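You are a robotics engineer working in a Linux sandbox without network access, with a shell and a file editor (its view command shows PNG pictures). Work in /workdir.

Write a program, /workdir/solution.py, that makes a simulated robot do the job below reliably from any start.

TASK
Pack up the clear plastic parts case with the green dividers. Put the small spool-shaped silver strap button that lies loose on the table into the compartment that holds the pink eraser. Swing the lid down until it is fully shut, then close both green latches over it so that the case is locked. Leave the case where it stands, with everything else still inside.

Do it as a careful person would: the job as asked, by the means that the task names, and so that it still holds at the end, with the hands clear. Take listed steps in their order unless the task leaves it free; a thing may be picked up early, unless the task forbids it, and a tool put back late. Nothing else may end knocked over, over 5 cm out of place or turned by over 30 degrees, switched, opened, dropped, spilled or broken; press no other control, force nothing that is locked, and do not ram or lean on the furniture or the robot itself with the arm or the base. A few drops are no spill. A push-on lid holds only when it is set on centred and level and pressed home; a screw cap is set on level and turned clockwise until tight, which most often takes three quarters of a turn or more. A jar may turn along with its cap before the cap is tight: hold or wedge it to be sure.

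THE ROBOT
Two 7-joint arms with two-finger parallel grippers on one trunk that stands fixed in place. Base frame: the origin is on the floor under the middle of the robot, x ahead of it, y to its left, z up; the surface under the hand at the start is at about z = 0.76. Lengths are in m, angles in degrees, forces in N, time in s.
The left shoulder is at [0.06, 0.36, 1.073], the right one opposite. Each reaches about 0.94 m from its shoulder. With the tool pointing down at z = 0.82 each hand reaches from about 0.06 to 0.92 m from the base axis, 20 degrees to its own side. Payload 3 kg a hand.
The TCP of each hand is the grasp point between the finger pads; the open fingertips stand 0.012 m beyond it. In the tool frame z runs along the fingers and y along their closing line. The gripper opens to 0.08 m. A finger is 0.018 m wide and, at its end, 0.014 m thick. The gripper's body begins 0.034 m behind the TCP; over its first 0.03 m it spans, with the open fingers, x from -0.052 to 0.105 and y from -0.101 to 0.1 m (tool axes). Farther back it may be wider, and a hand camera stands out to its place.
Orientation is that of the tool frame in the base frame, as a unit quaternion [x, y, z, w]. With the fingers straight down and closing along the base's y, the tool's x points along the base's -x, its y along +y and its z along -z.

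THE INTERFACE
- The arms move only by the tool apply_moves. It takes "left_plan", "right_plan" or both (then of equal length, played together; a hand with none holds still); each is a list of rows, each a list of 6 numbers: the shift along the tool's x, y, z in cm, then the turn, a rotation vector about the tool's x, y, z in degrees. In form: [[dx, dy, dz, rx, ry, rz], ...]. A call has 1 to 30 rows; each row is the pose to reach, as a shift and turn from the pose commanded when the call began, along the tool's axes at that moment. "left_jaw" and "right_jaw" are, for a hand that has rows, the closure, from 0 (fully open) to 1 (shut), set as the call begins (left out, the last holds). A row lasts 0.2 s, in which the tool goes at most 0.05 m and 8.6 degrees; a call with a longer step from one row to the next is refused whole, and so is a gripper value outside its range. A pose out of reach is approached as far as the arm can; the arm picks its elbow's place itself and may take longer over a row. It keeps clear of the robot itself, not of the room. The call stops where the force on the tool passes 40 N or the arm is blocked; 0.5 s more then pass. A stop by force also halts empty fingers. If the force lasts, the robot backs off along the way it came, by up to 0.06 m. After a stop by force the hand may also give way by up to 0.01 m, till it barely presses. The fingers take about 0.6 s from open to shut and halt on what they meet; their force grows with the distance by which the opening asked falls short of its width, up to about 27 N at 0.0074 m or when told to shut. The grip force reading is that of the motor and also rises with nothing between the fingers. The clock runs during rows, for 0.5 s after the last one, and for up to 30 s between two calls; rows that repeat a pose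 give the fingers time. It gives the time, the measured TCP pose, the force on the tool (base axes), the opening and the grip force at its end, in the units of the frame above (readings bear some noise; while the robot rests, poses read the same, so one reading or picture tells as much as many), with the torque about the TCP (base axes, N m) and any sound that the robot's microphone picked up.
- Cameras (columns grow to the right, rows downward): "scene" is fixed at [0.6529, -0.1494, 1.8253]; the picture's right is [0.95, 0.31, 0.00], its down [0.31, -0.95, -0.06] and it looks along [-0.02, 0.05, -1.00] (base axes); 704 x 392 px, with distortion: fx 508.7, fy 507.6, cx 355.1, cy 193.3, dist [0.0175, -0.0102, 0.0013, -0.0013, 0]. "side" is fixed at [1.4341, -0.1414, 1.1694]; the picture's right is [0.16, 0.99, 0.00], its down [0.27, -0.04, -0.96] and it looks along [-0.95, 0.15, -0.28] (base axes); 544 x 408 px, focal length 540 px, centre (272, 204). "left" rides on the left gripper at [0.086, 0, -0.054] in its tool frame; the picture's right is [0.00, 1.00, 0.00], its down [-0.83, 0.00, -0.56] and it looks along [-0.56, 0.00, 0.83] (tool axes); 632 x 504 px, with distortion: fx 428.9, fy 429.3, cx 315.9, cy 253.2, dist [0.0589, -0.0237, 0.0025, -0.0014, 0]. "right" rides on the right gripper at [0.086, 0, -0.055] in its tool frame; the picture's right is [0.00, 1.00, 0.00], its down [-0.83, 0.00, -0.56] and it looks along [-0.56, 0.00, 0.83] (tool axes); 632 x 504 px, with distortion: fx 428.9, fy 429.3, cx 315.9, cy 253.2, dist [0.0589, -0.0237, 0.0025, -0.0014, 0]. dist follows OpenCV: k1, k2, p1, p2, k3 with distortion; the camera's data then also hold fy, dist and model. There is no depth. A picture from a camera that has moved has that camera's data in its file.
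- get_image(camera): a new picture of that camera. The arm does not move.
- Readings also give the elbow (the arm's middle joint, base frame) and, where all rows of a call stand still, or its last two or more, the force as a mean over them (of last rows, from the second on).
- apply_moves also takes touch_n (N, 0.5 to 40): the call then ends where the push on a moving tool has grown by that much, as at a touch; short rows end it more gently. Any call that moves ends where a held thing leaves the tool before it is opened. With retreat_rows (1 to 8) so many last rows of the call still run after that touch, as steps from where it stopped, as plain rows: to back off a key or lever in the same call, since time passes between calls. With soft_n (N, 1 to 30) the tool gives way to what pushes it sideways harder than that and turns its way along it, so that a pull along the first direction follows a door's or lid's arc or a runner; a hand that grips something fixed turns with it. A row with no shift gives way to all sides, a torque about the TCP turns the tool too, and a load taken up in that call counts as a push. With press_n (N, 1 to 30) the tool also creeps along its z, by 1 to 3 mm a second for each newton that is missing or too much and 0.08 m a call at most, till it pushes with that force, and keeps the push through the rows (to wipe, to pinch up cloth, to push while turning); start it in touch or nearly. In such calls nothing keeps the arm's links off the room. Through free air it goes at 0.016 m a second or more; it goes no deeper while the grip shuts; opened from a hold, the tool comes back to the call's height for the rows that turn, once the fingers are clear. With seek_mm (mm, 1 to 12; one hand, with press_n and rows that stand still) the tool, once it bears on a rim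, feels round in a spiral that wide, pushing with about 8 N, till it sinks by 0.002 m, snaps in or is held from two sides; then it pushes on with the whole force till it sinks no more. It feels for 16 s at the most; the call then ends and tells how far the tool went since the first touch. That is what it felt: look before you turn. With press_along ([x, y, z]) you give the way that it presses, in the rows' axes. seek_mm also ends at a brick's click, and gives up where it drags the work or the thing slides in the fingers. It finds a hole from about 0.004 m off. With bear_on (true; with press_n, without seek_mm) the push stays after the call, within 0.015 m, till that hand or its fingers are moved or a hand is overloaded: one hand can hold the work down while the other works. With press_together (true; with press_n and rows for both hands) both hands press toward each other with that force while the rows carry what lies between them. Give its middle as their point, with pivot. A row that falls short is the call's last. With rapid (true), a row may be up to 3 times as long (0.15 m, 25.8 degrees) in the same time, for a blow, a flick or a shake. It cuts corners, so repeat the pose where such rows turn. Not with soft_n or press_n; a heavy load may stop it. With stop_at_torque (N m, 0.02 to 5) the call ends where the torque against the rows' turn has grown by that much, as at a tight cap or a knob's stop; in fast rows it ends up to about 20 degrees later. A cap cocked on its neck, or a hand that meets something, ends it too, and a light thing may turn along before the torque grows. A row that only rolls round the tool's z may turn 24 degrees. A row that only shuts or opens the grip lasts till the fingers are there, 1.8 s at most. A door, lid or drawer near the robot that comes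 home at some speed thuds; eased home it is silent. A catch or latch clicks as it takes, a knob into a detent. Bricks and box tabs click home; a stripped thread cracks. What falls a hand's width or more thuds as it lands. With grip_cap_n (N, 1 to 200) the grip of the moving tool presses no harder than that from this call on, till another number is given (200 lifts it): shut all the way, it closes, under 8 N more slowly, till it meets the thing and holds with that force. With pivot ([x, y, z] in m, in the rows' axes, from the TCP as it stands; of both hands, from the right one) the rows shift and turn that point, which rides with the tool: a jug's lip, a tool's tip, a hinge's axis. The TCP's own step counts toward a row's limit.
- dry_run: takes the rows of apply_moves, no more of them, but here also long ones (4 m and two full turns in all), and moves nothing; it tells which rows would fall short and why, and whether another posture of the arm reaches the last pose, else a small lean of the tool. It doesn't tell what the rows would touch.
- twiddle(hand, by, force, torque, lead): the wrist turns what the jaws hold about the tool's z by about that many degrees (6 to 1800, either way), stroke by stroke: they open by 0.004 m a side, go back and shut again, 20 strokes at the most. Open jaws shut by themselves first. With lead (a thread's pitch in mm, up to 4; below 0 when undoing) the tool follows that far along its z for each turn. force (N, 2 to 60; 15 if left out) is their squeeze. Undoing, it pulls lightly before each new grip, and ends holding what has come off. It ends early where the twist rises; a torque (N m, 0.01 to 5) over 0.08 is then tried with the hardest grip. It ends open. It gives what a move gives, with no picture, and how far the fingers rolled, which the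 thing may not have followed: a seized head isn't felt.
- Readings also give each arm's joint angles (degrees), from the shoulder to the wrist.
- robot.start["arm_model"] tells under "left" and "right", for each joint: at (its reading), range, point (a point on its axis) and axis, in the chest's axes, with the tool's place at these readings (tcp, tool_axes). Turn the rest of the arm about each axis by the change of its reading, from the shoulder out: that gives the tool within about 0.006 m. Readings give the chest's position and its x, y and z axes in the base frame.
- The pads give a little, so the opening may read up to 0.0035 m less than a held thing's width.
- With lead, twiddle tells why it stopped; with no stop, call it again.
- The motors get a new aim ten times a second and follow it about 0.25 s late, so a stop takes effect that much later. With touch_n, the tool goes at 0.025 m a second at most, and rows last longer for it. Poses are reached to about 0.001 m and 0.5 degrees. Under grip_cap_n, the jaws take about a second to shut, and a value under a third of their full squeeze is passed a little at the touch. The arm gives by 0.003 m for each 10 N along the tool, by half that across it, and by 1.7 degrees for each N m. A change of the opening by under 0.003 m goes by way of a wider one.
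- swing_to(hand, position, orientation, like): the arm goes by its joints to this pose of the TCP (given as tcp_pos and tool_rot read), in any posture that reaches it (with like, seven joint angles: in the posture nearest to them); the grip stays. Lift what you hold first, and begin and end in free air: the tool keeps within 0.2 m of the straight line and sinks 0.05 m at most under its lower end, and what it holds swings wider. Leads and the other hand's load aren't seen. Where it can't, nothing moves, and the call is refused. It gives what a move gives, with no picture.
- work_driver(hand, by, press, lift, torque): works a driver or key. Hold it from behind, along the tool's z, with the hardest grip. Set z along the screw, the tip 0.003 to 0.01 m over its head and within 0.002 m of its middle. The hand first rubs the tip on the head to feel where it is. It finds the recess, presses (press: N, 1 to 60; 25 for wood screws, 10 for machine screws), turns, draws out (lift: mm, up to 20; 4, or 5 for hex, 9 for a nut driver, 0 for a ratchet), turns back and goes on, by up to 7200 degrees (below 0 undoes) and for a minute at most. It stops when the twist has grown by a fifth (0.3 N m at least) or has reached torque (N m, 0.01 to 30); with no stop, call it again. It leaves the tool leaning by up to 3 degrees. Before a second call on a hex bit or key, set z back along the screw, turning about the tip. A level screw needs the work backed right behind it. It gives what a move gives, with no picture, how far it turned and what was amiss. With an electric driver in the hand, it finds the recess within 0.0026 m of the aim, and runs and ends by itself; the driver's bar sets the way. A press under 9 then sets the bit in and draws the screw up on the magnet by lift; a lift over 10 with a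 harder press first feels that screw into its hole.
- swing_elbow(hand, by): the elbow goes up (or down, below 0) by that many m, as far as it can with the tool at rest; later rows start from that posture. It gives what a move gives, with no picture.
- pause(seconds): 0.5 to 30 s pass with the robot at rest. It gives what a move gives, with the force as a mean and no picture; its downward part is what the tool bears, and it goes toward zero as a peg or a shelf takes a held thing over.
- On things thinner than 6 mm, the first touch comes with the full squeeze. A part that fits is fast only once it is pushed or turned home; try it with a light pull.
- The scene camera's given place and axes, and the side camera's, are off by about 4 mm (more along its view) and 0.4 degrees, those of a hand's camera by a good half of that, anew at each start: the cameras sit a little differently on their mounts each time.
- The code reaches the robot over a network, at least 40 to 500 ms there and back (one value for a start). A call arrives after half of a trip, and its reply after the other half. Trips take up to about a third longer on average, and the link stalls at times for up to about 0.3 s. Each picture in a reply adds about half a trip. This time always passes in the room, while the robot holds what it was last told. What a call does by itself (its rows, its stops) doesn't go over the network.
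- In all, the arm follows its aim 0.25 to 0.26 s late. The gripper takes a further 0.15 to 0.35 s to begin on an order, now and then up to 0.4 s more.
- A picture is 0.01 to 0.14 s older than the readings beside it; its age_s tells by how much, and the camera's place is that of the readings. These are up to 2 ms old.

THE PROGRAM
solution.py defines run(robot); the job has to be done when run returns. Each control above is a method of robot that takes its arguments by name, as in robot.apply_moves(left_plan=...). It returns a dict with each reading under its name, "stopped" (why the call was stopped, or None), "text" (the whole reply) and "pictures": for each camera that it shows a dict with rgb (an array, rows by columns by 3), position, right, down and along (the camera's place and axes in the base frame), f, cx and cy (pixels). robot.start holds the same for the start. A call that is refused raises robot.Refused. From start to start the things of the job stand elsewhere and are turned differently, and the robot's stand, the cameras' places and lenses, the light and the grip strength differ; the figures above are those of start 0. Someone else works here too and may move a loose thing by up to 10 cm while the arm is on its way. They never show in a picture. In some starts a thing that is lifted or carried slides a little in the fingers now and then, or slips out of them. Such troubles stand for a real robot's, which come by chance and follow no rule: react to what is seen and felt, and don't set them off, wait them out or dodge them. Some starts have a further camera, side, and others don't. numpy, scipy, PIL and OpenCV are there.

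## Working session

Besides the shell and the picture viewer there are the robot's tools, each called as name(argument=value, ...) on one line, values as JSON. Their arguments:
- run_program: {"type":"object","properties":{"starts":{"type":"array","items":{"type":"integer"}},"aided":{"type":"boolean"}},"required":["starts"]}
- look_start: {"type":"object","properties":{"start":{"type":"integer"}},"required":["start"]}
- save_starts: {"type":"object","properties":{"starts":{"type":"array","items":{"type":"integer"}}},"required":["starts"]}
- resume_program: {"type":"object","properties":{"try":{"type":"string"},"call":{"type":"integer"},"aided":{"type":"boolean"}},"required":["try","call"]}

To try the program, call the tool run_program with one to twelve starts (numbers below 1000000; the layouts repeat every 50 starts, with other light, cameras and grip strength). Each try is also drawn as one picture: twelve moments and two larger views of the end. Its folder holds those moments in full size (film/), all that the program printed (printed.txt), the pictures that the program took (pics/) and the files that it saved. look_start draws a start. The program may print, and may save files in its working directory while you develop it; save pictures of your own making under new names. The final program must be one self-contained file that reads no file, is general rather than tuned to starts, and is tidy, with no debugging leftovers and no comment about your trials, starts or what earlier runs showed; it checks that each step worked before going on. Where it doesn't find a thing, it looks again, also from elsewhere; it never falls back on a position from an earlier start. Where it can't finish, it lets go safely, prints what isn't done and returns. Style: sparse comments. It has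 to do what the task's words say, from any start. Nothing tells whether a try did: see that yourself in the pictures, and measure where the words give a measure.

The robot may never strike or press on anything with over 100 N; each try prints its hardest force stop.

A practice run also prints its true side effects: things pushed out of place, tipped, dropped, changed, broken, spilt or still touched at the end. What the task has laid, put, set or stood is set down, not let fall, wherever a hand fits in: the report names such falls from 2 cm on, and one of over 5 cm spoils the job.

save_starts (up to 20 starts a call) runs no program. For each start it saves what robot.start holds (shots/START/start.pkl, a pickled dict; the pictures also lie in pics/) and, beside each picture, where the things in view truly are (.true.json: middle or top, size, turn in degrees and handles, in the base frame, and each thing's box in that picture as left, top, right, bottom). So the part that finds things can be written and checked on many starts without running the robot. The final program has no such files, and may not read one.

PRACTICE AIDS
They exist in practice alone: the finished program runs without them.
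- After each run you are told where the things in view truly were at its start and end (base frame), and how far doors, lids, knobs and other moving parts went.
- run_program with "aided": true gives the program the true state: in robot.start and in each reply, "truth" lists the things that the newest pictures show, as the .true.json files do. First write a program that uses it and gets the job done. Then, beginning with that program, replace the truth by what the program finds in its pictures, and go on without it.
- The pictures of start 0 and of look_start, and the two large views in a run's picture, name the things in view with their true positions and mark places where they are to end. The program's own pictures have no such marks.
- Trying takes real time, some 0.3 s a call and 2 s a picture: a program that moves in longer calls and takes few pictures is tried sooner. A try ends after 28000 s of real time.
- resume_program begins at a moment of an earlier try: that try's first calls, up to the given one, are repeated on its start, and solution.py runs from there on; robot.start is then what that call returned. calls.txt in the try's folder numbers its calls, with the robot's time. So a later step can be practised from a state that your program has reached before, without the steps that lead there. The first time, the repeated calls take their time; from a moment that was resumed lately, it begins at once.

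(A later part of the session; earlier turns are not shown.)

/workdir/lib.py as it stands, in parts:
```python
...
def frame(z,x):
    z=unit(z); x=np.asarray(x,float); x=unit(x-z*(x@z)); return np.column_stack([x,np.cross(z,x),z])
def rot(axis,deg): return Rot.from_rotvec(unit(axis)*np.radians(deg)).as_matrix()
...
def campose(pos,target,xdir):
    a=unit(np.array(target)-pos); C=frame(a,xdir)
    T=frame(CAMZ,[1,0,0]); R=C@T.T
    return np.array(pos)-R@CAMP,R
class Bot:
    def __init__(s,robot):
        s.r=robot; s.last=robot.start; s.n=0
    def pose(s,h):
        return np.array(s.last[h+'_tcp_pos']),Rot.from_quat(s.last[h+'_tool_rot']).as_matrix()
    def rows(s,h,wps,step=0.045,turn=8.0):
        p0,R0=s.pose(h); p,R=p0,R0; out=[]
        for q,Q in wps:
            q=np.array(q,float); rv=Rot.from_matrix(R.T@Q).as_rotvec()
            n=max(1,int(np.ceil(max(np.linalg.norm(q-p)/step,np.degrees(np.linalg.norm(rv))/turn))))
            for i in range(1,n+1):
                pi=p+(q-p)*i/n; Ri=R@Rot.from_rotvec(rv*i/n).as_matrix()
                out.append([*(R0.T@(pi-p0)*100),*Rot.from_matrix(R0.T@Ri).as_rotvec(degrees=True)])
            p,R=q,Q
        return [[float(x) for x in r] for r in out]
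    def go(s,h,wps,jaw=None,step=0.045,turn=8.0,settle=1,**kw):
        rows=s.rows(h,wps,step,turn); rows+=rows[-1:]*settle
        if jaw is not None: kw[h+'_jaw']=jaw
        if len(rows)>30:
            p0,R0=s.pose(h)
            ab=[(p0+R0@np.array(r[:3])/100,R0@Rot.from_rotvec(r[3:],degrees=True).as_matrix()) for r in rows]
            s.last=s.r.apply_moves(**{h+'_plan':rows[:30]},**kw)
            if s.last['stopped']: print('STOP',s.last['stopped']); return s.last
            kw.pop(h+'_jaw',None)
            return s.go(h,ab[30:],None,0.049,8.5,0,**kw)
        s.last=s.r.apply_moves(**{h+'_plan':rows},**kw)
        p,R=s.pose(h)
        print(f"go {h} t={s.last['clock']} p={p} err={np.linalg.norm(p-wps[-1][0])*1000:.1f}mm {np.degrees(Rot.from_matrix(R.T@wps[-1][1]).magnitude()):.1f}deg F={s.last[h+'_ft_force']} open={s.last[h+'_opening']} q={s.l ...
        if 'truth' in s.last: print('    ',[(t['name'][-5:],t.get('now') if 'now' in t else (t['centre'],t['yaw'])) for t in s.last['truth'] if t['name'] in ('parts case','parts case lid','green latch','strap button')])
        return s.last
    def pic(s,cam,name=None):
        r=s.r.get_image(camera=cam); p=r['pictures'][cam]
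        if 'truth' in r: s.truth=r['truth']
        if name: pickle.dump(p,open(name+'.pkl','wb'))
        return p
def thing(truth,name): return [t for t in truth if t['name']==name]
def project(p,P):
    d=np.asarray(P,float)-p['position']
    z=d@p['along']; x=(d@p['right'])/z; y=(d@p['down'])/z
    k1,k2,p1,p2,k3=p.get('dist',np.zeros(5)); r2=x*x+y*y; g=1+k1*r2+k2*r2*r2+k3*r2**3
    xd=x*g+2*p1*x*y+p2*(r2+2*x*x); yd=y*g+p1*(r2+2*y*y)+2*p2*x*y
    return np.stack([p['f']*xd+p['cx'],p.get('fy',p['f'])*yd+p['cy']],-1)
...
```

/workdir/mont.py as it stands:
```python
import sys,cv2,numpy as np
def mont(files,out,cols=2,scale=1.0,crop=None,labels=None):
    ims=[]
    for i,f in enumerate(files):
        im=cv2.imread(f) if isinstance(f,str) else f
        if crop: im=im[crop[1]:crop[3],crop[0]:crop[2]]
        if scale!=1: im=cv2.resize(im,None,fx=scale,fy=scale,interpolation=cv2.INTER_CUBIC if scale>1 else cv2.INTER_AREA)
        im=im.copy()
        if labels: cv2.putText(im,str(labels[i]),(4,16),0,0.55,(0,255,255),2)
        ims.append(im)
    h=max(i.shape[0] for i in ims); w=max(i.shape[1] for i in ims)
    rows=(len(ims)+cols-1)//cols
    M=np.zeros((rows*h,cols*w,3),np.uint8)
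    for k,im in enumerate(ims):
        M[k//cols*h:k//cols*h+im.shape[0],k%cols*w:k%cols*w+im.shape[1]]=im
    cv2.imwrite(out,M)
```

```bash
cd /workdir; cat > m2.py <<'E'
from lib import *
from mont import mont
BOX=[((-0.022,0.022),(-0.101,0.101),(-0.075,-0.034)),((-0.032,0.032),(-0.103,0.103),(-0.105,-0.075)),((-0.052,-0.025),(-0.02,0.02),(-0.082,-0.04)),((0.066,0.105),(-0.02,0.02),(-0.078,-0.04)),((-0.009,0.009),(-0.014,0.014),(-0.008,0.012))]
def draw(p,pos,R,sc=2,crop=None):
    im=cv2.resize(p['rgb'][...,::-1],None,fx=sc,fy=sc,interpolation=cv2.INTER_CUBIC)
    for bx in BOX:
        pts=np.array([[x,y,z] for x in bx[0] for y in bx[1] for z in bx[2]])@R.T+pos
        uv=((project(p,pts)+0.5)*sc-0.5).astype(int)
        for i in range(8):
            for k in (1,2,4):
                if not i&k: cv2.line(im,tuple(uv[i]),tuple(uv[i|k]),(0,0,255),1)
    if crop: im=im[crop[1]*sc:crop[3]*sc,crop[0]*sc:crop[2]*sc]
    return im
ims=[]
for k in (1,):
    p=pickle.load(open(f'runs/006_start0/h{k}.pkl','rb')); ims.append(draw(p,*p['hand'],sc=1))
p=pickle.load(open('runs/004_start0/e.pkl','rb')); ims.append(draw(p,np.array([0.7465,0.0992,0.9495]),frame([0,0,-1],[0,1,0]),3,(290,80,480,250)))
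p=pickle.load(open('runs/004_start0/f.pkl','rb')); ims.append(draw(p,np.array([0.7499,0.1015,0.9514]),frame([0,0,-1],[-1,0,0]),3,(280,80,470,250)))
mont(ims,'v/a.png',3)
E
python m2.py
```

```text
(no output)
```

View /workdir/v/a.png

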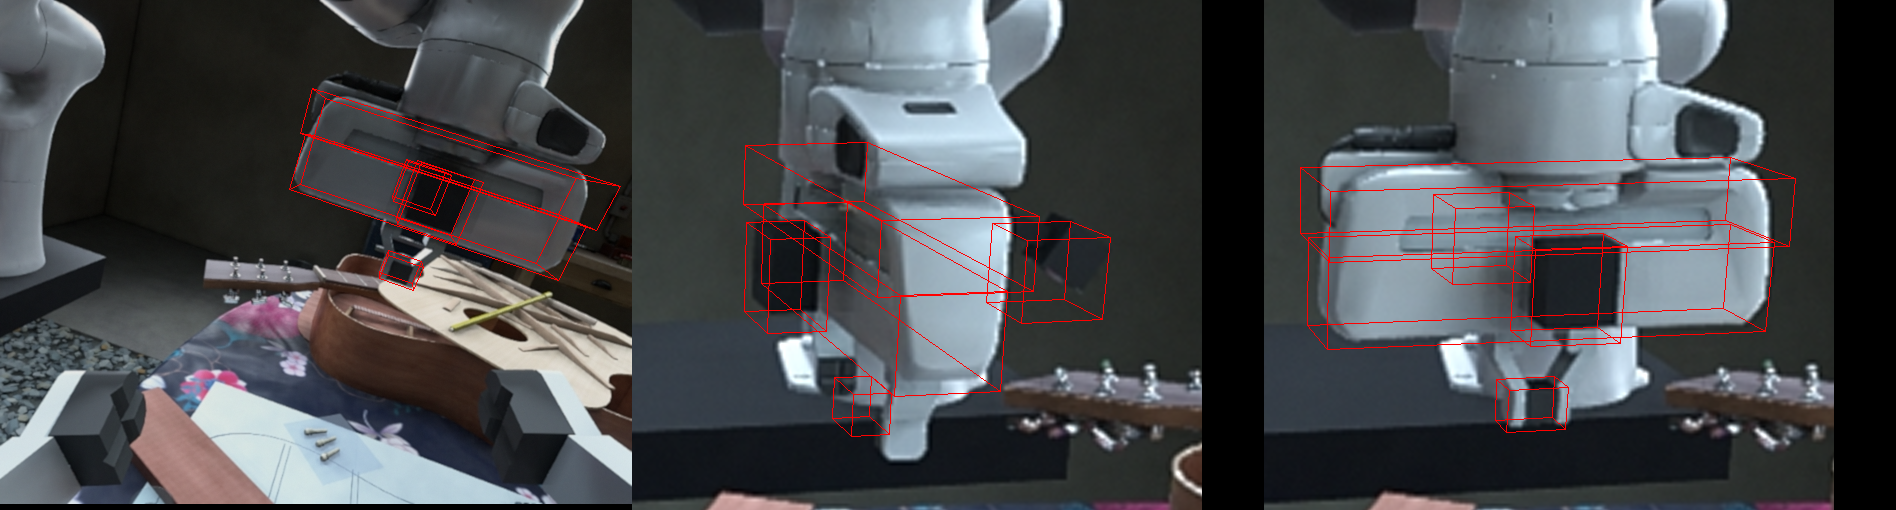

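```bash
cd /workdir; cat > geo.py <<'E'
from lib import *
def boxpts(bx,s=0.006):
    g=[np.linspace(a,b,max(2,int(abs(b-a)/s)+1)) for a,b in bx]
    P=np.stack(np.meshgrid(*g,indexing='ij'),-1).reshape(-1,3)
    on=np.zeros(len(P),bool)
    for i in range(3): on|=np.isclose(P[:,i],bx[i][0])|np.isclose(P[:,i],bx[i][1])
    return P[on]
BODY=np.vstack([boxpts(b,0.008) for b in [((-0.022,0.022),(-0.101,0.101),(-0.075,-0.035)),((-0.032,0.032),(-0.103,0.103),(-0.105,-0.075)),((-0.052,-0.025),(-0.019,0.019),(-0.082,-0.042)),((0.064,0.105),(-0.018,0.018),(-0.085,-0.046)),((-0.045,0.045),(-0.045,0.045),(-0.26,-0.105))]])
def fingers(op,tips=True):
    out=[]
    for s in (1,-1):
        if tips: out.append(boxpts(((-0.009,0.009),(s*op/2,s*(op/2+0.014)),(-0.008,0.012)),0.005))
        out.append(boxpts(((-0.0105,0.0105),(s*(op/2+0.008),s*(op/2+0.020)),(-0.02,-0.014)),0.005))
        out.append(boxpts(((-0.0105,0.0105),(s*(op/2+0.010),s*(op/2+0.026)),(-0.035,-0.025)),0.005))
    return np.vstack(out)
def sbox(P,c,h,R=np.eye(3)):
    d=np.abs((P-c)@R)-h
    return np.linalg.norm(np.maximum(d,0),axis=1)+np.minimum(d.max(1),0)
def scyl(P,c,r,top):
    d=np.stack([np.linalg.norm(P[:,:2]-c,axis=1)-r,P[:,2]-top],1)
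    return np.linalg.norm(np.maximum(d,0),axis=1)+np.minimum(d.max(1),0)
Rc=rot([0,0,1],-3.6)
def toc(x,y,z): return Rc.T@np.array([x-0.66,y+0.216,z-0.76])
def obst(P,lid_open=True,latches=(0,1)):
    o={}
    o['bottle']=np.minimum(scyl(P,[-0.144,0.156],0.026,0.092),scyl(P,[-0.144,0.156],0.014,0.128))
    o['plank']=sbox(P,toc(0.783,-0.059,0.769),[0.42,0.0325,0.008],rot([0,0,1],154.6))
    o['neck']=sbox(P,np.array([0,-0.17,0.05]),[0.3,0.035,0.06])
    o['keys']=sbox(P,np.array([-0.15,-0.14,0.04]),[0.06,0.04,0.04])
    for i in latches: o[f'latch{i}']=sbox(P,np.array([(-0.085,0.079)[i],0.085,0.014]),[0.017,0.019,0.014])
    if lid_open:
        o['walls']=np.min([sbox(P,np.array([s*0.113,0,0.017]),[0.002,0.064,0.017]) for s in (1,-1)]+[sbox(P,np.array([0,s*0.0625,0.017]),[0.1145,0.002,0.017]) for s in (1,-1)]+[sbox(P,np.array([u,0,0.015]),[0.0015,0.06,0.015]) for u in (-0.0185,0.0625)],0)
        o['eraser']=sbox(P,toc(0.605,-0.176,0.77),[0.026,0.011,0.006],rot([0,0,1],171.6))
        o['nut']=sbox(P,toc(0.59,-0.242,0.767),[0.022,0.0045,0.003],rot([0,0,1],191.6))
        Rl=rot([1,0,0],100); o['lid']=sbox(P,np.array([0,-0.065,0.034])+Rl@[0,0.067,0.005],[0.1145,0.067,0.005],Rl)
    else: o['case']=sbox(P,np.array([0,0,0.022]),[0.1145,0.066,0.022])
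    return {k:v.min() for k,v in o.items()}
def stretch(p,R,h):
    S=np.array([0.06,0.36 if h=='left' else -0.36,1.073]); z=R[:,2]; d=p-0.207*z-S; hh=d@z
    return np.hypot(np.sqrt(d@d-hh*hh)-0.088,hh)
def orient(yaw,lean,az):
    R=frame([0,0,-1],[np.cos(np.radians(yaw)),np.sin(np.radians(yaw)),0])
    return rot([-np.sin(np.radians(az)),np.cos(np.radians(az)),0],lean)@R if lean else R
STANDS=[(0.66,-0.216),(0.71,-0.216),(0.66,-0.266),(0.71,-0.266),(0.61,-0.266)]
E
cat > g1.py <<'E'
from geo import *
H=np.vstack([BODY,fingers(0.028)])
for st in STANDS[:4]:
    c=np.array([*st,0.76]); res=[]
    for lean in (0,5,10,15,20,25):
      for az in ((0,) if lean==0 else (90,110,130,150,170)):
        for yaw in range(0,360,15):
          R=orient(yaw,lean,az)
          for u in (-0.065,-0.075):
            for v in (0,0.005):
              low=(fingers(0.028)@R.T)[:,2].min(); p=np.array([u,v,0.006-low])
              s=stretch(c+Rc@p,Rc@R,'left')
              if s>0.712: continue
              o=obst(H@R.T+p); k=min(o,key=o.get); res.append((round(o[k],4),k,lean,az,yaw,u,v,round(s,3),round(p[2],3)))
    res.sort(reverse=True); print(st); [print('  ',*r) for r in res[:8]]
E
time python g1.py
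```

```text
(0.66, -0.216)
   0.0108 walls 0 0 90 -0.065 0 0.701 0.018
   0.0106 walls 5 90 90 -0.065 0 0.689 0.019
   0.0105 nut 15 90 75 -0.065 0.005 0.666 0.022
   0.0103 walls 10 90 75 -0.065 0.005 0.676 0.021
   0.0101 walls 10 90 90 -0.065 0 0.679 0.019
   0.01 walls 5 90 75 -0.065 0.005 0.686 0.019
   0.01 eraser 5 110 75 -0.065 0.005 0.682 0.02
   0.0099 walls 5 110 90 -0.065 0 0.686 0.02
(0.71, -0.216)
   0.0105 nut 15 90 75 -0.065 0.005 0.702 0.022
   0.0103 walls 10 90 75 -0.065 0.005 0.711 0.021
   0.0097 walls 10 110 75 -0.065 0.005 0.704 0.022
   0.0095 walls 15 90 90 -0.065 0 0.706 0.02
   0.0094 walls 20 90 75 -0.065 0.005 0.694 0.023
   0.0093 walls 15 110 75 -0.065 0.005 0.692 0.024
   0.009 eraser 15 90 90 -0.065 0.005 0.702 0.02
   0.0089 walls 10 130 75 -0.065 0.005 0.7 0.023
(0.66, -0.266)
   0.0105 nut 15 90 75 -0.065 0.005 0.701 0.022
   0.0103 walls 10 90 75 -0.065 0.005 0.711 0.021
   0.0097 walls 10 110 75 -0.065 0.005 0.705 0.022
   0.0095 walls 15 90 90 -0.065 0 0.705 0.02
   0.0094 walls 20 90 75 -0.065 0.005 0.692 0.023
   0.0093 walls 15 110 75 -0.065 0.005 0.692 0.024
   0.009 eraser 15 90 90 -0.065 0.005 0.701 0.02
   0.0089 walls 10 130 75 -0.065 0.005 0.702 0.023
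(0.71, -0.266)
   0.006 walls 20 130 75 -0.065 0.005 0.708 0.027
   0.006 walls 20 130 75 -0.065 0 0.711 0.027
   0.0046 walls 20 130 105 -0.065 0 0.712 0.024
   0.0043 eraser 20 130 105 -0.065 0.005 0.708 0.024
   0.0042 walls 25 110 75 -0.065 0.005 0.704 0.027
   0.0042 walls 25 110 75 -0.065 0 0.707 0.027
   0.0042 walls 20 130 90 -0.065 0.005 0.708 0.026
   0.0042 walls 20 130 90 -0.065 0 0.712 0.026
real	0m23.472s
user	0m23.563s
sys	0m0.044s
```

```bash
cd /workdir; cat > g2.py <<'E'
from geo import *
import sys
def ev(hand,ul,us,stands):
  res=[]
  for lean in (0,5,10,15,20):
    for az in ((0,) if lean==0 else range(0,360,45)):
      for yaw in range(0,360,15):
        R=orient(yaw,lean,az)
        for op,sg in ((0,0),(0.03,1),(0.03,-1),(0.05,1),(0.05,-1)):
          if op and lean>10: continue
          F=fingers(op); tip=F[F[:,2]>-0.009]
          if op: tip=tip[tip[:,1]*sg>0]; other=F[F[:,1]*sg<0]
          else: other=np.zeros((0,3))
          T=tip@R.T; lead=T[T[:,1]<T[:,1].min()+0.0015].mean(0)
          H=np.vstack([BODY[::2],other])@R.T
          for u in us:
            worst=(1,''); sm=0
            for a in (80,45,0):
              t=np.radians(a); p=np.array([u-lead[0],0.067+0.037*np.sin(t)+0.004-T[:,1].min(),max(0.004,0.010+0.037*np.cos(t)-0.012)-T[:,2].min()])
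              sm=max(sm,*[stretch(np.array([*st,0.76])+Rc@p,Rc@R,hand) for st in stands])
              if sm>0.714: break
              o=obst(H+p,False,()); o['table']=(H+p)[:,2].min()+0.008; o['plank2']=obst(T+p,False,())['plank']+0.008; k=min(o,key=o.get); worst=min(worst,(o[k],k+str(a)))
            else: res.append((round(worst[0],4),worst[1],'lean',lean,az,'yaw',yaw,'op',op,sg,u,round(sm,3)))
  res.sort(reverse=True); [print('  ',*r) for r in res[:10]]; print(); [print('  ',*r) for r in [r for r in res if r[8]==0][:12]]
ev('left',-0.085,(-0.076,),STANDS[3:4])
E
time python g2.py
```

```text
   0.0141 bottle45 lean 10 45 yaw 300 op 0 0 -0.076 0.714
   0.0107 bottle45 lean 5 45 yaw 300 op 0 0 -0.076 0.711
   0.0097 bottle80 lean 5 90 yaw 300 op 0.03 1 -0.076 0.704
   0.0096 table80 lean 5 90 yaw 300 op 0.05 1 -0.076 0.708
   0.0096 table80 lean 5 90 yaw 120 op 0.05 -1 -0.076 0.708
   0.0086 table80 lean 5 45 yaw 315 op 0.03 1 -0.076 0.709
   0.0085 table80 lean 5 90 yaw 315 op 0.05 1 -0.076 0.698
   0.0079 bottle80 lean 5 180 yaw 120 op 0.05 -1 -0.076 0.705
   0.0078 bottle80 lean 15 225 yaw 105 op 0 0 -0.076 0.71
   0.0075 bottle80 lean 0 0 yaw 285 op 0 0 -0.076 0.714

   0.0141 bottle45 lean 10 45 yaw 300 op 0 0 -0.076 0.714
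   0.0107 bottle45 lean 5 45 yaw 300 op 0 0 -0.076 0.711
   0.0078 bottle80 lean 15 225 yaw 105 op 0 0 -0.076 0.71
   0.0075 bottle80 lean 0 0 yaw 285 op 0 0 -0.076 0.714
   0.0075 bottle80 lean 0 0 yaw 105 op 0 0 -0.076 0.714
   0.0072 bottle80 lean 0 0 yaw 300 op 0 0 -0.076 0.71
   0.0064 bottle80 lean 15 45 yaw 315 op 0 0 -0.076 0.713
   0.0063 bottle80 lean 10 225 yaw 285 op 0 0 -0.076 0.71
   0.0063 bottle80 lean 10 225 yaw 105 op 0 0 -0.076 0.71
   0.0063 bottle80 lean 5 225 yaw 285 op 0 0 -0.076 0.712
   0.0063 bottle80 lean 5 225 yaw 105 op 0 0 -0.076 0.712
   0.0059 bottle80 lean 15 45 yaw 15 op 0 0 -0.076 0.713
real	0m5.275s
user	0m5.411s
sys	0m0.056s
```

```bash
cd /workdir; python - <<'E'
s=open('lib.py').read()
s=s.replace("s.r=robot; s.last=robot.start; s.n=0","s.r=robot; s.last=robot.start; s.n=0; s.cmd={}")
s=s.replace("p0,R0=s.pose(h); p,R=p0,R0; out=[]","p0,R0=s.cmd.get(h) or s.pose(h); p,R=p0,R0; out=[]")
a=s.index("        if len(rows)>30:"); b_=s.index("    def pic(")
s=s[:a]+'''        if len(rows)>30:
            p0,R0=s.cmd.get(h) or s.pose(h)
            ab=[(p0+R0@np.array(r[:3])/100,R0@Rot.from_rotvec(r[3:],degrees=True).as_matrix()) for r in rows]
            s.last=s.r.apply_moves(**{h+'_plan':rows[:30]},**kw)
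            if s.last['stopped']: print('STOP',s.last['stopped']); s.cmd[h]=None; return s.last
            kw.pop(h+'_jaw',None); s.cmd[h]=ab[29]
            return s.go(h,ab[30:],None,0.049,8.5,0,**kw)
        s.last=s.r.apply_moves(**{h+'_plan':rows},**kw)
        p,R=s.pose(h); s.cmd[h]=None if s.last['stopped'] else (np.array(wps[-1][0],float),wps[-1][1])
        tr=[(t.get('now') if 'now' in t else (*t['centre'][:2],t['yaw'])) for t in s.last.get('truth',[]) if t['name'] in ('parts case','parts case lid','green latch')]
        print(f"{h[0]} t={s.last['clock']} err={np.round((p-wps[-1][0])*1000,1)} {np.degrees(Rot.from_matrix(R.T@wps[-1][1]).magnitude()):.1f}d F={s.last[h+'_ft_force']} op={s.last[h+'_opening']} g={s.last[h+'_grip_force']}",(s.last['stopped'] or '')[:70],*[l for l in s.last['text'].split('\\n') if not l.startswith(('left_','right_','chest','clock','left joints','right joints','stop'))],tr)
        return s.last
'''+s[b_:]
open('lib.py','w').write(s)
E
cat > exp.py <<'E'
def run(robot):
    b=Bot(robot)
    c=np.array(thing(robot.start['truth'],'parts case')[0]['centre'])*[1,1,0]+[0,0,0.76]; Rc=rot([0,0,1],-3.6)
    W=lambda u,v,w:c+Rc@np.array([u,v,w])
    D=np.array([0,0,-1.]); U,V=Rc[:,0],Rc[:,1]
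    b.pic('scene')
    R=frame(D,-U)
    def arc(a,r=0.108,n=0.009):
        a=np.radians(a); return W(0.0,-0.065+r*np.cos(a)-n*np.sin(a)-0.014,0.034+r*np.sin(a)+n*np.cos(a)+0.012),R
    p,_=arc(112)
    b.go('right',[(p+[0,0,0.09],R),(p+[0,0,0.02],R),(p,R)],jaw=1)
    b.go('right',[arc(a) for a in range(106,3,-6)])
    p,_=b.pose('right')
    b.go('right',[(p-[0,0,0.012],R)],step=0.002,touch_n=6)
    p,_=b.pose('right'); top=p[2]-0.012-0.76; print('top',top)
    b.go('right',[(p+[0,0,0.05],R)],jaw=0)
    for ul in (0.079,-0.078):
        A=np.array([0.0325,top])
        def pinch(a,d=0.005,extra=0,press=0.003):
            t=np.radians(a); K=np.array([0.067+0.037*np.sin(t)+0.0015*np.cos(t),0.010+0.037*np.cos(t)-0.0015*np.sin(t)])
            e=K-A; L=np.linalg.norm(e); th=np.arctan2(-e[1],e[0])+np.arcsin(d/L); op=np.sqrt(L*L-d*d)-extra
            R=rot(U,-np.degrees(th))@frame(D,-U)
            return W(ul,*A)+R@[0,op/2,-0.012]-[0,0,press],R,op
        p,R,op=pinch(80,press=0); print('op',op)
        q=p-R[:,2]*0.004
        b.go('right',[(q+V*0.006+[0,0,0.05],R),(q+V*0.006+[0,0,0.01],R),(q+V*0.006,R)],jaw=1-op/0.08)
        b.go('right',[(q,R)],step=0.002)
        p,R,op=pinch(80); b.go('right',[(p,R)],step=0.002)
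        b.pic('side')
        for a in (62,50,40,32,24,16,8,0):
            p,R,op=pinch(a); b.go('right',[(p,R)],jaw=1-op/0.08)
            if a in (40,): b.pic('side')
        for e in (0.0035,0.007):
            p,R,op=pinch(0,extra=e); b.go('right',[(p,R)],jaw=1-op/0.08)
        b.pic('side')
        b.go('right',[(p+[0,0,0.005],R)]); b.go('right',[(p+[0,0,0.005],R)],jaw=1-(op+0.02)/0.08)
        b.go('right',[(p+[0,0,0.06],R)])
    b.go('right',[campose(c+[-0.08,0.03,0.26],c+[0,0.03,0],[-1,0,0])]); b.pic('right','z'); b.pic('scene')
E
cat lib.py exp.py > solution.py
```

```text
(no output)
```

run_program(starts=[0], aided=true)

```text
start 0: the program ran to its end; ended at 63 s after 46 calls; force stops 0; side effects: none; picture: runs/007_start0/film.png
truly, at the start (base frame, m): strap button middle [0.853, 0.21, 0.767], turned 20.0 degrees; parts case middle [0.66, -0.216, 0.777], turned 176.0 degrees; parts case lid middle [0.655, -0.299, 0.857], turned to 100.0 degrees (shut 0.0, open 115.0); green latch middle [0.744, -0.131, 0.776], turned to 80.0 degrees (shut 0.0, open 80.0); green latch middle [0.581, -0.121, 0.776], turned to 80.0 degrees (shut 0.0, open 80.0); spray cap middle [0.526, -0.051, 0.876], turned 180.0 degrees; spray button middle [0.526, -0.051, 0.877], slid to -0.0 (shut 0.0, open 0.004); bridge pin middle [0.631, 0.183, 0.765], turned -124.0 degrees; bridge pin middle [0.624, 0.199, 0.765], turned -130.0 degrees; bridge pin middle [0.61, 0.208, 0.765], turned -144.0 degrees; sheet of plastic film middle [0.632, 0.201, 0.76], its own corners [[0.636, 0.261, 0.76], [0.572, 0.205, 0.761], [0.629, 0.141, 0.76], [0.692, 0.198, 0.761]], 100% lying open; tuner power key middle [0.429, -0.349, 0.843], slid to -0.0 (shut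 0.0, open 0.002); spare neck tuning key middle [0.519, 0.341, 0.843], turned to 0.0 degrees (shut 0.0, open 360.0); pebble middle [0.756, 0.095, 0.766], turned -172.0 degrees; clip-on tuner middle [0.432, -0.365, 0.825], turned 176.0 degrees; spare neck tuning key middle [0.484, 0.328, 0.837], turned to 0.0 degrees (shut 0.0, open 360.0)
truly, at the end (base frame, m): strap button middle [0.853, 0.21, 0.767], turned 20.0 degrees; parts case middle [0.652, -0.229, 0.777], turned 169.0 degrees; parts case lid middle [0.653, -0.228, 0.801], turned to -0.0 degrees (shut 0.0, open 115.0); green latch middle [0.744, -0.165, 0.79], turned to 38.9 degrees (shut 0.0, open 80.0); green latch middle [0.586, -0.125, 0.776], turned to 80.0 degrees (shut 0.0, open 80.0); pink eraser middle [0.602, -0.182, 0.77], turned 161.0 degrees; bone saddle middle [0.678, -0.204, 0.765], turned 168.0 degrees; spray cap middle [0.526, -0.051, 0.876], turned 180.0 degrees; spray button middle [0.526, -0.051, 0.877], slid to -0.0 (shut 0.0, open 0.004); bone saddle middle [0.672, -0.256, 0.765], turned 173.0 degrees; bone nut middle [0.58, -0.245, 0.767], turned -178.0 degrees; high e string tuning key middle [0.545, -0.321, 0.828], turned to -0.0 degrees (shut 0.0, open 360.0); bridge pin middle [0.748, -0.207, 0.767], turned -110.0 degrees; bridge pin middle [0.738, -0.265, 0.767], turned -91.0 degrees; b string tuning key middle [0.508, -0.319, 0.82], turned to -0.0 degrees (shut 0.0, open 360.0); polish spray bottle middle [0.526, -0.051, 0.812], turned 180.0 degrees
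truly, parts that move: parts case lid turns from 0 (shut) to 115 (open) degrees: 100 at the start, -0 to 100 on the way, -0 at the end; green latch turns from 0 (shut) to 80 (open) degrees: 80 at the start, 78.5 to 80 on the way, 78.6 at the end; green latch turns from 0 (shut) to 80 (open) degrees: 80 at the start, 80 to 80 on the way, 80 at the end; spray button slides from 0 (shut) to 4 (open) mm: -0 at the start, -0 to -0 on the way, -0 at the end; tuner power key slides from 0 (shut) to 2 (open) mm: -0 at the start, -0 to -0 on the way, -0 at the end; spare neck tuning key turns from 0 (shut) to 360 (open) degrees: 0 at the start, 0 to 0 on the way, 0 at the end; spare neck tuning key turns from 0 (shut) to 360 (open) degrees: 0 at the start, 0 to 0 on the way, 0 at the end; high e string tuning key turns from 0 (shut) to 360 (open) degrees: -0 at the start, -0 to -0 on the way, -0 at the end
]
r t=30.9 err=[-0.4 -0.2  2.6] 0.2d F=[-0.7, 0.5, 5.6] op=0.0327 g=1.3  [(0.654, -0.232, 172.0), -0.0, 41.7, 80.0]
r t=32.5 err=[-0.6  0.4  2.9] 0.3d F=[-0.5, 1.7, 5.4] op=0.029 g=0.7  [(0.653, -0.234, 171.0), -0.0, 40.8, 80.0]
r t=33.9 err=[-0.4 -0.7  0.4] 0.1d F=[0.7, -0.2, -0.8] op=0.0288 g=0.0  [(0.653, -0.234, 171.0), -0.0, 38.8, 80.0]
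r t=35.5 err=[-0.3 -0.5  0.6] 0.1d F=[0.1, 0.6, 0.2] op=0.0488 g=0.0  [(0.653, -0.234, 171.0), -0.0, 38.8, 80.0]
r t=36.8 err=[ 0.5 -2.1 -0.3] 0.1d F=[-0.3, -0.5, 0.3] op=0.0488 g=0.1  [(0.653, -0.234, 171.0), -0.0, 38.8, 80.0]
op 0.0766970528104879
r t=38.9 err=[ 0.  -1.8 -3.6] 0.2d F=[0.5, -0.5, 1.1] op=0.0768 g=0.1  [(0.653, -0.234, 171.0), -0.0, 38.8, 80.0]
r t=40.4 err=[ 0.9 -0.2 -1. ] 0.2d F=[0.1, 0.5, 0.1] op=0.0768 g=0.1  [(0.653, -0.234, 171.0), -0.0, 38.8, 80.0]
r t=42.1 err=[0.9 1.2 2.1] 0.6d F=[0.5, 0.6, 6.2] op=0.0774 g=0.5  [(0.653, -0.234, 171.0), -0.0, 38.8, 80.0]
r t=43.5 err=[0.9 0.5 2.3] 0.4d F=[0.4, 0.4, 6.9] op=0.0708 g=1.5  [(0.653, -0.234, 171.0), -0.0, 38.8, 80.0]
r t=45.1 err=[0.5 0.1 2.1] 0.7d F=[-1.2, -1.0, 6.9] op=0.0654 g=1.4  [(0.653, -0.233, 171.0), -0.0, 38.8, 80.0]
r t=46.7 err=[0.7 0.3 2.5] 0.4d F=[-1.3, 0.0, 5.3] op=0.0601 g=0.3  [(0.653, -0.233, 171.0), -0.0, 38.8, 80.0]
r t=48.7 err=[0.5 0.7 2.7] 0.5d F=[0.9, 2.8, 5.0] op=0.0554 g=0.2  [(0.653, -0.232, 171.0), -0.0, 38.8, 80.0]
r t=49.8 err=[0.3 1.5 2.4] 0.4d F=[0.8, 2.0, 3.7] op=0.051 g=0.1  [(0.653, -0.232, 170.0), -0.0, 38.9, 80.0]
r t=50.9 err=[0.2 1.4 2.7] 0.4d F=[-0.3, 2.5, 5.7] op=0.0454 g=0.0  [(0.653, -0.231, 170.0), -0.0, 38.9, 80.0]
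r t=52.5 err=[-0.3  1.6  2.6] 0.6d F=[0.6, 0.9, 6.3] op=0.0411 g=0.1  [(0.653, -0.23, 170.0), -0.0, 38.9, 80.0]
r t=54.1 err=[-0.6  1.1  2.9] 0.2d F=[1.3, 2.2, 4.2] op=0.0354 g=0.0  [(0.652, -0.23, 170.0), -0.0, 38.9, 80.0]
r t=55.8 err=[-0.6  1.9  2.6] 0.3d F=[0.1, 2.1, 6.4] op=0.0324 g=0.2  [(0.652, -0.23, 170.0), -0.0, 38.9, 80.0]
r t=56.9 err=[-0.1  2.5  2.8] 0.4d F=[0.1, 1.5, 5.0] op=0.028 g=0.1  [(0.652, -0.229, 169.0), -0.0, 38.9, 80.0]
r t=58.3 err=[-0.   1.1 -0.3] 0.3d F=[-0.5, 0.6, 0.3] op=0.0285 g=0.0  [(0.652, -0.229, 169.0), -0.0, 38.9, 80.0]
r t=59.8 err=[ 0.1  1.2 -0.2] 0.3d F=[1.0, -0.3, 0.9] op=0.0486 g=0.1  [(0.652, -0.229, 169.0), -0.0, 38.9, 80.0]
r t=61.1 err=[-1.6  2.4  0.6] 0.3d F=[0.6, -0.4, -0.3] op=0.0486 g=0.1  [(0.652, -0.229, 169.0), -0.0, 38.9, 80.0]
r t=62.7 err=[-0.2 -0.5  1.5] 0.3d F=[-0.1, 0.4, -0.5] op=0.0486 g=0.0  [(0.652, -0.229, 169.0), -0.0, 38.9, 80.0]
```

```bash
cd /workdir; R=$(ls -d runs/* | tail -1); echo $R; cut -c1-230 $R/printed.txt
```

```text
runs/007_start0
r t=2.9 err=[0.  1.  0.2] 0.1d F=[-0.4, -0.5, -0.8] op=0.0 g=21.0  [(0.66, -0.216, 176.0), 100.0, 80.0, 80.0]
r t=7.5 err=[-0.4  0.1  1.1] 0.1d F=[0.2, 0.5, -0.2] op=0.0 g=21.1  [(0.66, -0.216, 176.0), 4.0, 80.0, 80.0]
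r t=9.5 err=[0.  0.2 4.3] 0.1d F=[-0.1, -1.0, 0.2] op=0.0 g=20.6 stopped in row 7 (right hand): the force on the tool changed by as muc heard: thud [(0.66, -0.216, 176.0), -0.0, 80.0, 80.0]
top 0.04389999999999994
r t=10.9 err=[ 0.2 -0.6 -1.8] 0.3d F=[0.8, -0.7, 0.3] op=0.08 g=0.0  [(0.66, -0.216, 176.0), -0.0, 80.0, 80.0]
op 0.0766970528104879
r t=13.0 err=[ 0.6 -1.1  0.5] 0.3d F=[-0.7, -0.1, -0.4] op=0.0769 g=0.0  [(0.66, -0.216, 176.0), -0.0, 80.0, 80.0]
r t=14.5 err=[ 0.2 -0.1  1.7] 0.3d F=[1.0, -0.5, -0.1] op=0.0769 g=0.1  [(0.66, -0.216, 176.0), -0.0, 78.5, 80.0]
r t=16.2 err=[2.1 0.4 2.4] 0.2d F=[0.7, 0.7, 3.6] op=0.0772 g=0.6  [(0.66, -0.216, 176.0), -0.0, 78.5, 80.0]
r t=18.1 err=[0.7 0.7 2.4] 0.4d F=[1.8, 1.3, 5.1] op=0.0712 g=3.1  [(0.66, -0.218, 176.0), -0.0, 73.2, 80.0]
r t=19.7 err=[-0.   0.8  2.6] 0.5d F=[1.1, 1.3, 3.9] op=0.0652 g=0.2  [(0.659, -0.219, 176.0), -0.0, 68.8, 80.0]
r t=21.4 err=[ 0.3 -0.5  2.7] 0.3d F=[-0.1, -0.3, 6.1] op=0.0598 g=1.5  [(0.659, -0.221, 175.0), -0.0, 59.4, 80.0]
r t=22.8 err=[0.4 1.4 2.5] 0.5d F=[0.0, 2.5, 5.0] op=0.0552 g=0.0  [(0.659, -0.221, 175.0), -0.0, 53.6, 80.0]
r t=23.9 err=[-0.4  1.7  2.4] 0.4d F=[1.4, 1.6, 5.1] op=0.051 g=0.2  [(0.658, -0.222, 175.0), -0.0, 51.3, 80.0]
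r t=25.9 err=[-0.5  0.4  2.5] 0.6d F=[0.4, 0.0, 6.7] op=0.0457 g=0.9  [(0.658, -0.225, 174.0), -0.0, 47.0, 80.0]
r t=27.5 err=[0.3 0.9 3. ] 0.1d F=[0.5, 2.6, 5.9] op=0.0414 g=0.0  [(0.657, -0.226, 174.0), -0.0, 44.4, 80.0]
r t=29.3 err=[0.6 1.7 2.8] 0.2d F=[-0.3, 3.7, 6.0] op=0.0363 g=0.5  [(0.656, -0.229, 173.0), -0.0, 43.0, 80.0]
r t=30.9 err=[-0.4 -0.2  2.6] 0.2d F=[-0.7, 0.5, 5.6] op=0.0327 g=1.3  [(0.654, -0.232, 172.0), -0.0, 41.7, 80.0]
r t=32.5 err=[-0.6  0.4  2.9] 0.3d F=[-0.5, 1.7, 5.4] op=0.029 g=0.7  [(0.653, -0.234, 171.0), -0.0, 40.8, 80.0]
r t=33.9 err=[-0.4 -0.7  0.4] 0.1d F=[0.7, -0.2, -0.8] op=0.0288 g=0.0  [(0.653, -0.234, 171.0), -0.0, 38.8, 80.0]
r t=35.5 err=[-0.3 -0.5  0.6] 0.1d F=[0.1, 0.6, 0.2] op=0.0488 g=0.0  [(0.653, -0.234, 171.0), -0.0, 38.8, 80.0]
r t=36.8 err=[ 0.5 -2.1 -0.3] 0.1d F=[-0.3, -0.5, 0.3] op=0.0488 g=0.1  [(0.653, -0.234, 171.0), -0.0, 38.8, 80.0]
op 0.0766970528104879
r t=38.9 err=[ 0.  -1.8 -3.6] 0.2d F=[0.5, -0.5, 1.1] op=0.0768 g=0.1  [(0.653, -0.234, 171.0), -0.0, 38.8, 80.0]
r t=40.4 err=[ 0.9 -0.2 -1. ] 0.2d F=[0.1, 0.5, 0.1] op=0.0768 g=0.1  [(0.653, -0.234, 171.0), -0.0, 38.8, 80.0]
r t=42.1 err=[0.9 1.2 2.1] 0.6d F=[0.5, 0.6, 6.2] op=0.0774 g=0.5  [(0.653, -0.234, 171.0), -0.0, 38.8, 80.0]
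r t=43.5 err=[0.9 0.5 2.3] 0.4d F=[0.4, 0.4, 6.9] op=0.0708 g=1.5  [(0.653, -0.234, 171.0), -0.0, 38.8, 80.0]
r t=45.1 err=[0.5 0.1 2.1] 0.7d F=[-1.2, -1.0, 6.9] op=0.0654 g=1.4  [(0.653, -0.233, 171.0), -0.0, 38.8, 80.0]
r t=46.7 err=[0.7 0.3 2.5] 0.4d F=[-1.3, 0.0, 5.3] op=0.0601 g=0.3  [(0.653, -0.233, 171.0), -0.0, 38.8, 80.0]
r t=48.7 err=[0.5 0.7 2.7] 0.5d F=[0.9, 2.8, 5.0] op=0.0554 g=0.2  [(0.653, -0.232, 171.0), -0.0, 38.8, 80.0]
r t=49.8 err=[0.3 1.5 2.4] 0.4d F=[0.8, 2.0, 3.7] op=0.051 g=0.1  [(0.653, -0.232, 170.0), -0.0, 38.9, 80.0]
r t=50.9 err=[0.2 1.4 2.7] 0.4d F=[-0.3, 2.5, 5.7] op=0.0454 g=0.0  [(0.653, -0.231, 170.0), -0.0, 38.9, 80.0]
r t=52.5 err=[-0.3  1.6  2.6] 0.6d F=[0.6, 0.9, 6.3] op=0.0411 g=0.1  [(0.653, -0.23, 170.0), -0.0, 38.9, 80.0]
r t=54.1 err=[-0.6  1.1  2.9] 0.2d F=[1.3, 2.2, 4.2] op=0.0354 g=0.0  [(0.652, -0.23, 170.0), -0.0, 38.9, 80.0]
r t=55.8 err=[-0.6  1.9  2.6] 0.3d F=[0.1, 2.1, 6.4] op=0.0324 g=0.2  [(0.652, -0.23, 170.0), -0.0, 38.9, 80.0]
r t=56.9 err=[-0.1  2.5  2.8] 0.4d F=[0.1, 1.5, 5.0] op=0.028 g=0.1  [(0.652, -0.229, 169.0), -0.0, 38.9, 80.0]
r t=58.3 err=[-0.   1.1 -0.3] 0.3d F=[-0.5, 0.6, 0.3] op=0.0285 g=0.0  [(0.652, -0.229, 169.0), -0.0, 38.9, 80.0]
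r t=59.8 err=[ 0.1  1.2 -0.2] 0.3d F=[1.0, -0.3, 0.9] op=0.0486 g=0.1  [(0.652, -0.229, 169.0), -0.0, 38.9, 80.0]
r t=61.1 err=[-1.6  2.4  0.6] 0.3d F=[0.6, -0.4, -0.3] op=0.0486 g=0.1  [(0.652, -0.229, 169.0), -0.0, 38.9, 80.0]
r t=62.7 err=[-0.2 -0.5  1.5] 0.3d F=[-0.1, 0.4, -0.5] op=0.0486 g=0.0  [(0.652, -0.229, 169.0), -0.0, 38.9, 80.0]
```

```bash
cd /workdir; python - <<'E'
s=open('lib.py').read()
s=s.replace("class Bot:","import builtins\ndef print(*a):\n    with open('log.txt','a') as f: builtins.print(*a,file=f)\nclass Bot:")
open('libr.py','w').write(s)
s=open('exp.py').read()
s=s.replace("def pinch(a,d=0.005,extra=0,press=0.003)","def pinch(a,d=0.004,extra=0,press=0.007)")
s=s.replace("for a in (62,50,40,32,24,16,8,0):\n            p,R,op=pinch(a); b.go('right',[(p,R)],jaw=1-op/0.08)\n            if a in (40,): b.pic('side')","for a in (70,61,53,45,37,29,21,14,7,0):\n            p,R,op=pinch(a,d=np.interp(a,[0,45,60],[0.009,0.007,0.004])); b.go('right',[(p,R)],jaw=1-op/0.08)\n            if a in (45,): b.pic('side')")
s=s.replace("pinch(0,extra=e)","pinch(0,d=0.009,extra=e)").replace("p+[0,0,0.005]","p+[0,0,0.009]")
open('exp.py','w').write(s)
E
cat libr.py exp.py > solution.py
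```

```text
(no output)
```

run_program(starts=[0], aided=true)

```text
start 0: the program ran to its end; ended at 71 s after 50 calls; force stops 0; side effects: none; picture: runs/008_start0/film.png
truly, at the start (base frame, m): strap button middle [0.853, 0.21, 0.767], turned 20.0 degrees; parts case middle [0.66, -0.216, 0.777], turned 176.0 degrees; parts case lid middle [0.655, -0.299, 0.857], turned to 100.0 degrees (shut 0.0, open 115.0); green latch middle [0.744, -0.131, 0.776], turned to 80.0 degrees (shut 0.0, open 80.0); green latch middle [0.581, -0.121, 0.776], turned to 80.0 degrees (shut 0.0, open 80.0); spray cap middle [0.526, -0.051, 0.876], turned 180.0 degrees; spray button middle [0.526, -0.051, 0.877], slid to -0.0 (shut 0.0, open 0.004); bridge pin middle [0.631, 0.183, 0.765], turned -124.0 degrees; bridge pin middle [0.624, 0.199, 0.765], turned -130.0 degrees; bridge pin middle [0.61, 0.208, 0.765], turned -144.0 degrees; sheet of plastic film middle [0.632, 0.201, 0.76], its own corners [[0.636, 0.261, 0.76], [0.572, 0.205, 0.761], [0.629, 0.141, 0.76], [0.692, 0.198, 0.761]], 100% lying open; tuner power key middle [0.429, -0.349, 0.843], slid to -0.0 (shut 0.0, open 0.002); spare neck tuning key middle [0.519, 0.341, 0.843], turned to 0.0 degrees (shut 0.0, open 360.0); pebble middle [0.756, 0.095, 0.766], turned -172.0 degrees; clip-on tuner middle [0.432, -0.365, 0.825], turned 176.0 degrees; spare neck tuning key middle [0.484, 0.328, 0.837], turned to 0.0 degrees (shut 0.0, open 360.0)
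truly, at the end (base frame, m): strap button middle [0.853, 0.21, 0.767], turned 20.0 degrees; parts case middle [0.663, -0.245, 0.777], turned 178.0 degrees; parts case lid middle [0.663, -0.244, 0.801], turned to -0.0 degrees (shut 0.0, open 115.0); green latch middle [0.744, -0.183, 0.793], turned to -0.0 degrees (shut 0.0, open 80.0); green latch middle [0.581, -0.159, 0.788], turned to 45.4 degrees (shut 0.0, open 80.0); pink eraser middle [0.606, -0.206, 0.77], turned 170.0 degrees; bone saddle middle [0.684, -0.221, 0.765], turned 175.0 degrees; spray cap middle [0.526, -0.051, 0.876], turned 180.0 degrees; spray button middle [0.526, -0.051, 0.877], slid to -0.0 (shut 0.0, open 0.004); bone saddle middle [0.684, -0.272, 0.765], turned 180.0 degrees; bone nut middle [0.592, -0.269, 0.767], turned -170.0 degrees; high e string tuning key middle [0.545, -0.321, 0.828], turned to -0.0 degrees (shut 0.0, open 360.0); bridge pin middle [0.754, -0.215, 0.767], turned -102.0 degrees; bridge pin middle [0.75, -0.271, 0.767], turned -83.0 degrees; polish spray bottle middle [0.526, -0.051, 0.812], turned 180.0 degrees; b string tuning key middle [0.508, -0.319, 0.82], turned to -0.0 degrees (shut 0.0, open 360.0)
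truly, parts that move: parts case lid turns from 0 (shut) to 115 (open) degrees: 100 at the start, -0 to 100 on the way, -0 at the end; green latch turns from 0 (shut) to 80 (open) degrees: 80 at the start, 55.1 to 80 on the way, 55.1 at the end; green latch turns from 0 (shut) to 80 (open) degrees: 80 at the start, 80 to 80 on the way, 80 at the end; spray button slides from 0 (shut) to 4 (open) mm: -0 at the start, -0 to -0 on the way, -0 at the end; tuner power key slides from 0 (shut) to 2 (open) mm: -0 at the start, -0 to -0 on the way, -0 at the end; spare neck tuning key turns from 0 (shut) to 360 (open) degrees: 0 at the start, 0 to 0 on the way, 0 at the end; spare neck tuning key turns from 0 (shut) to 360 (open) degrees: 0 at the start, 0 to 0 on the way, 0 at the end; high e string tuning key turns from 0 (shut) to 360 (open) degrees: -0 at the start, -0 to -0 on the way, -0 at the end
```

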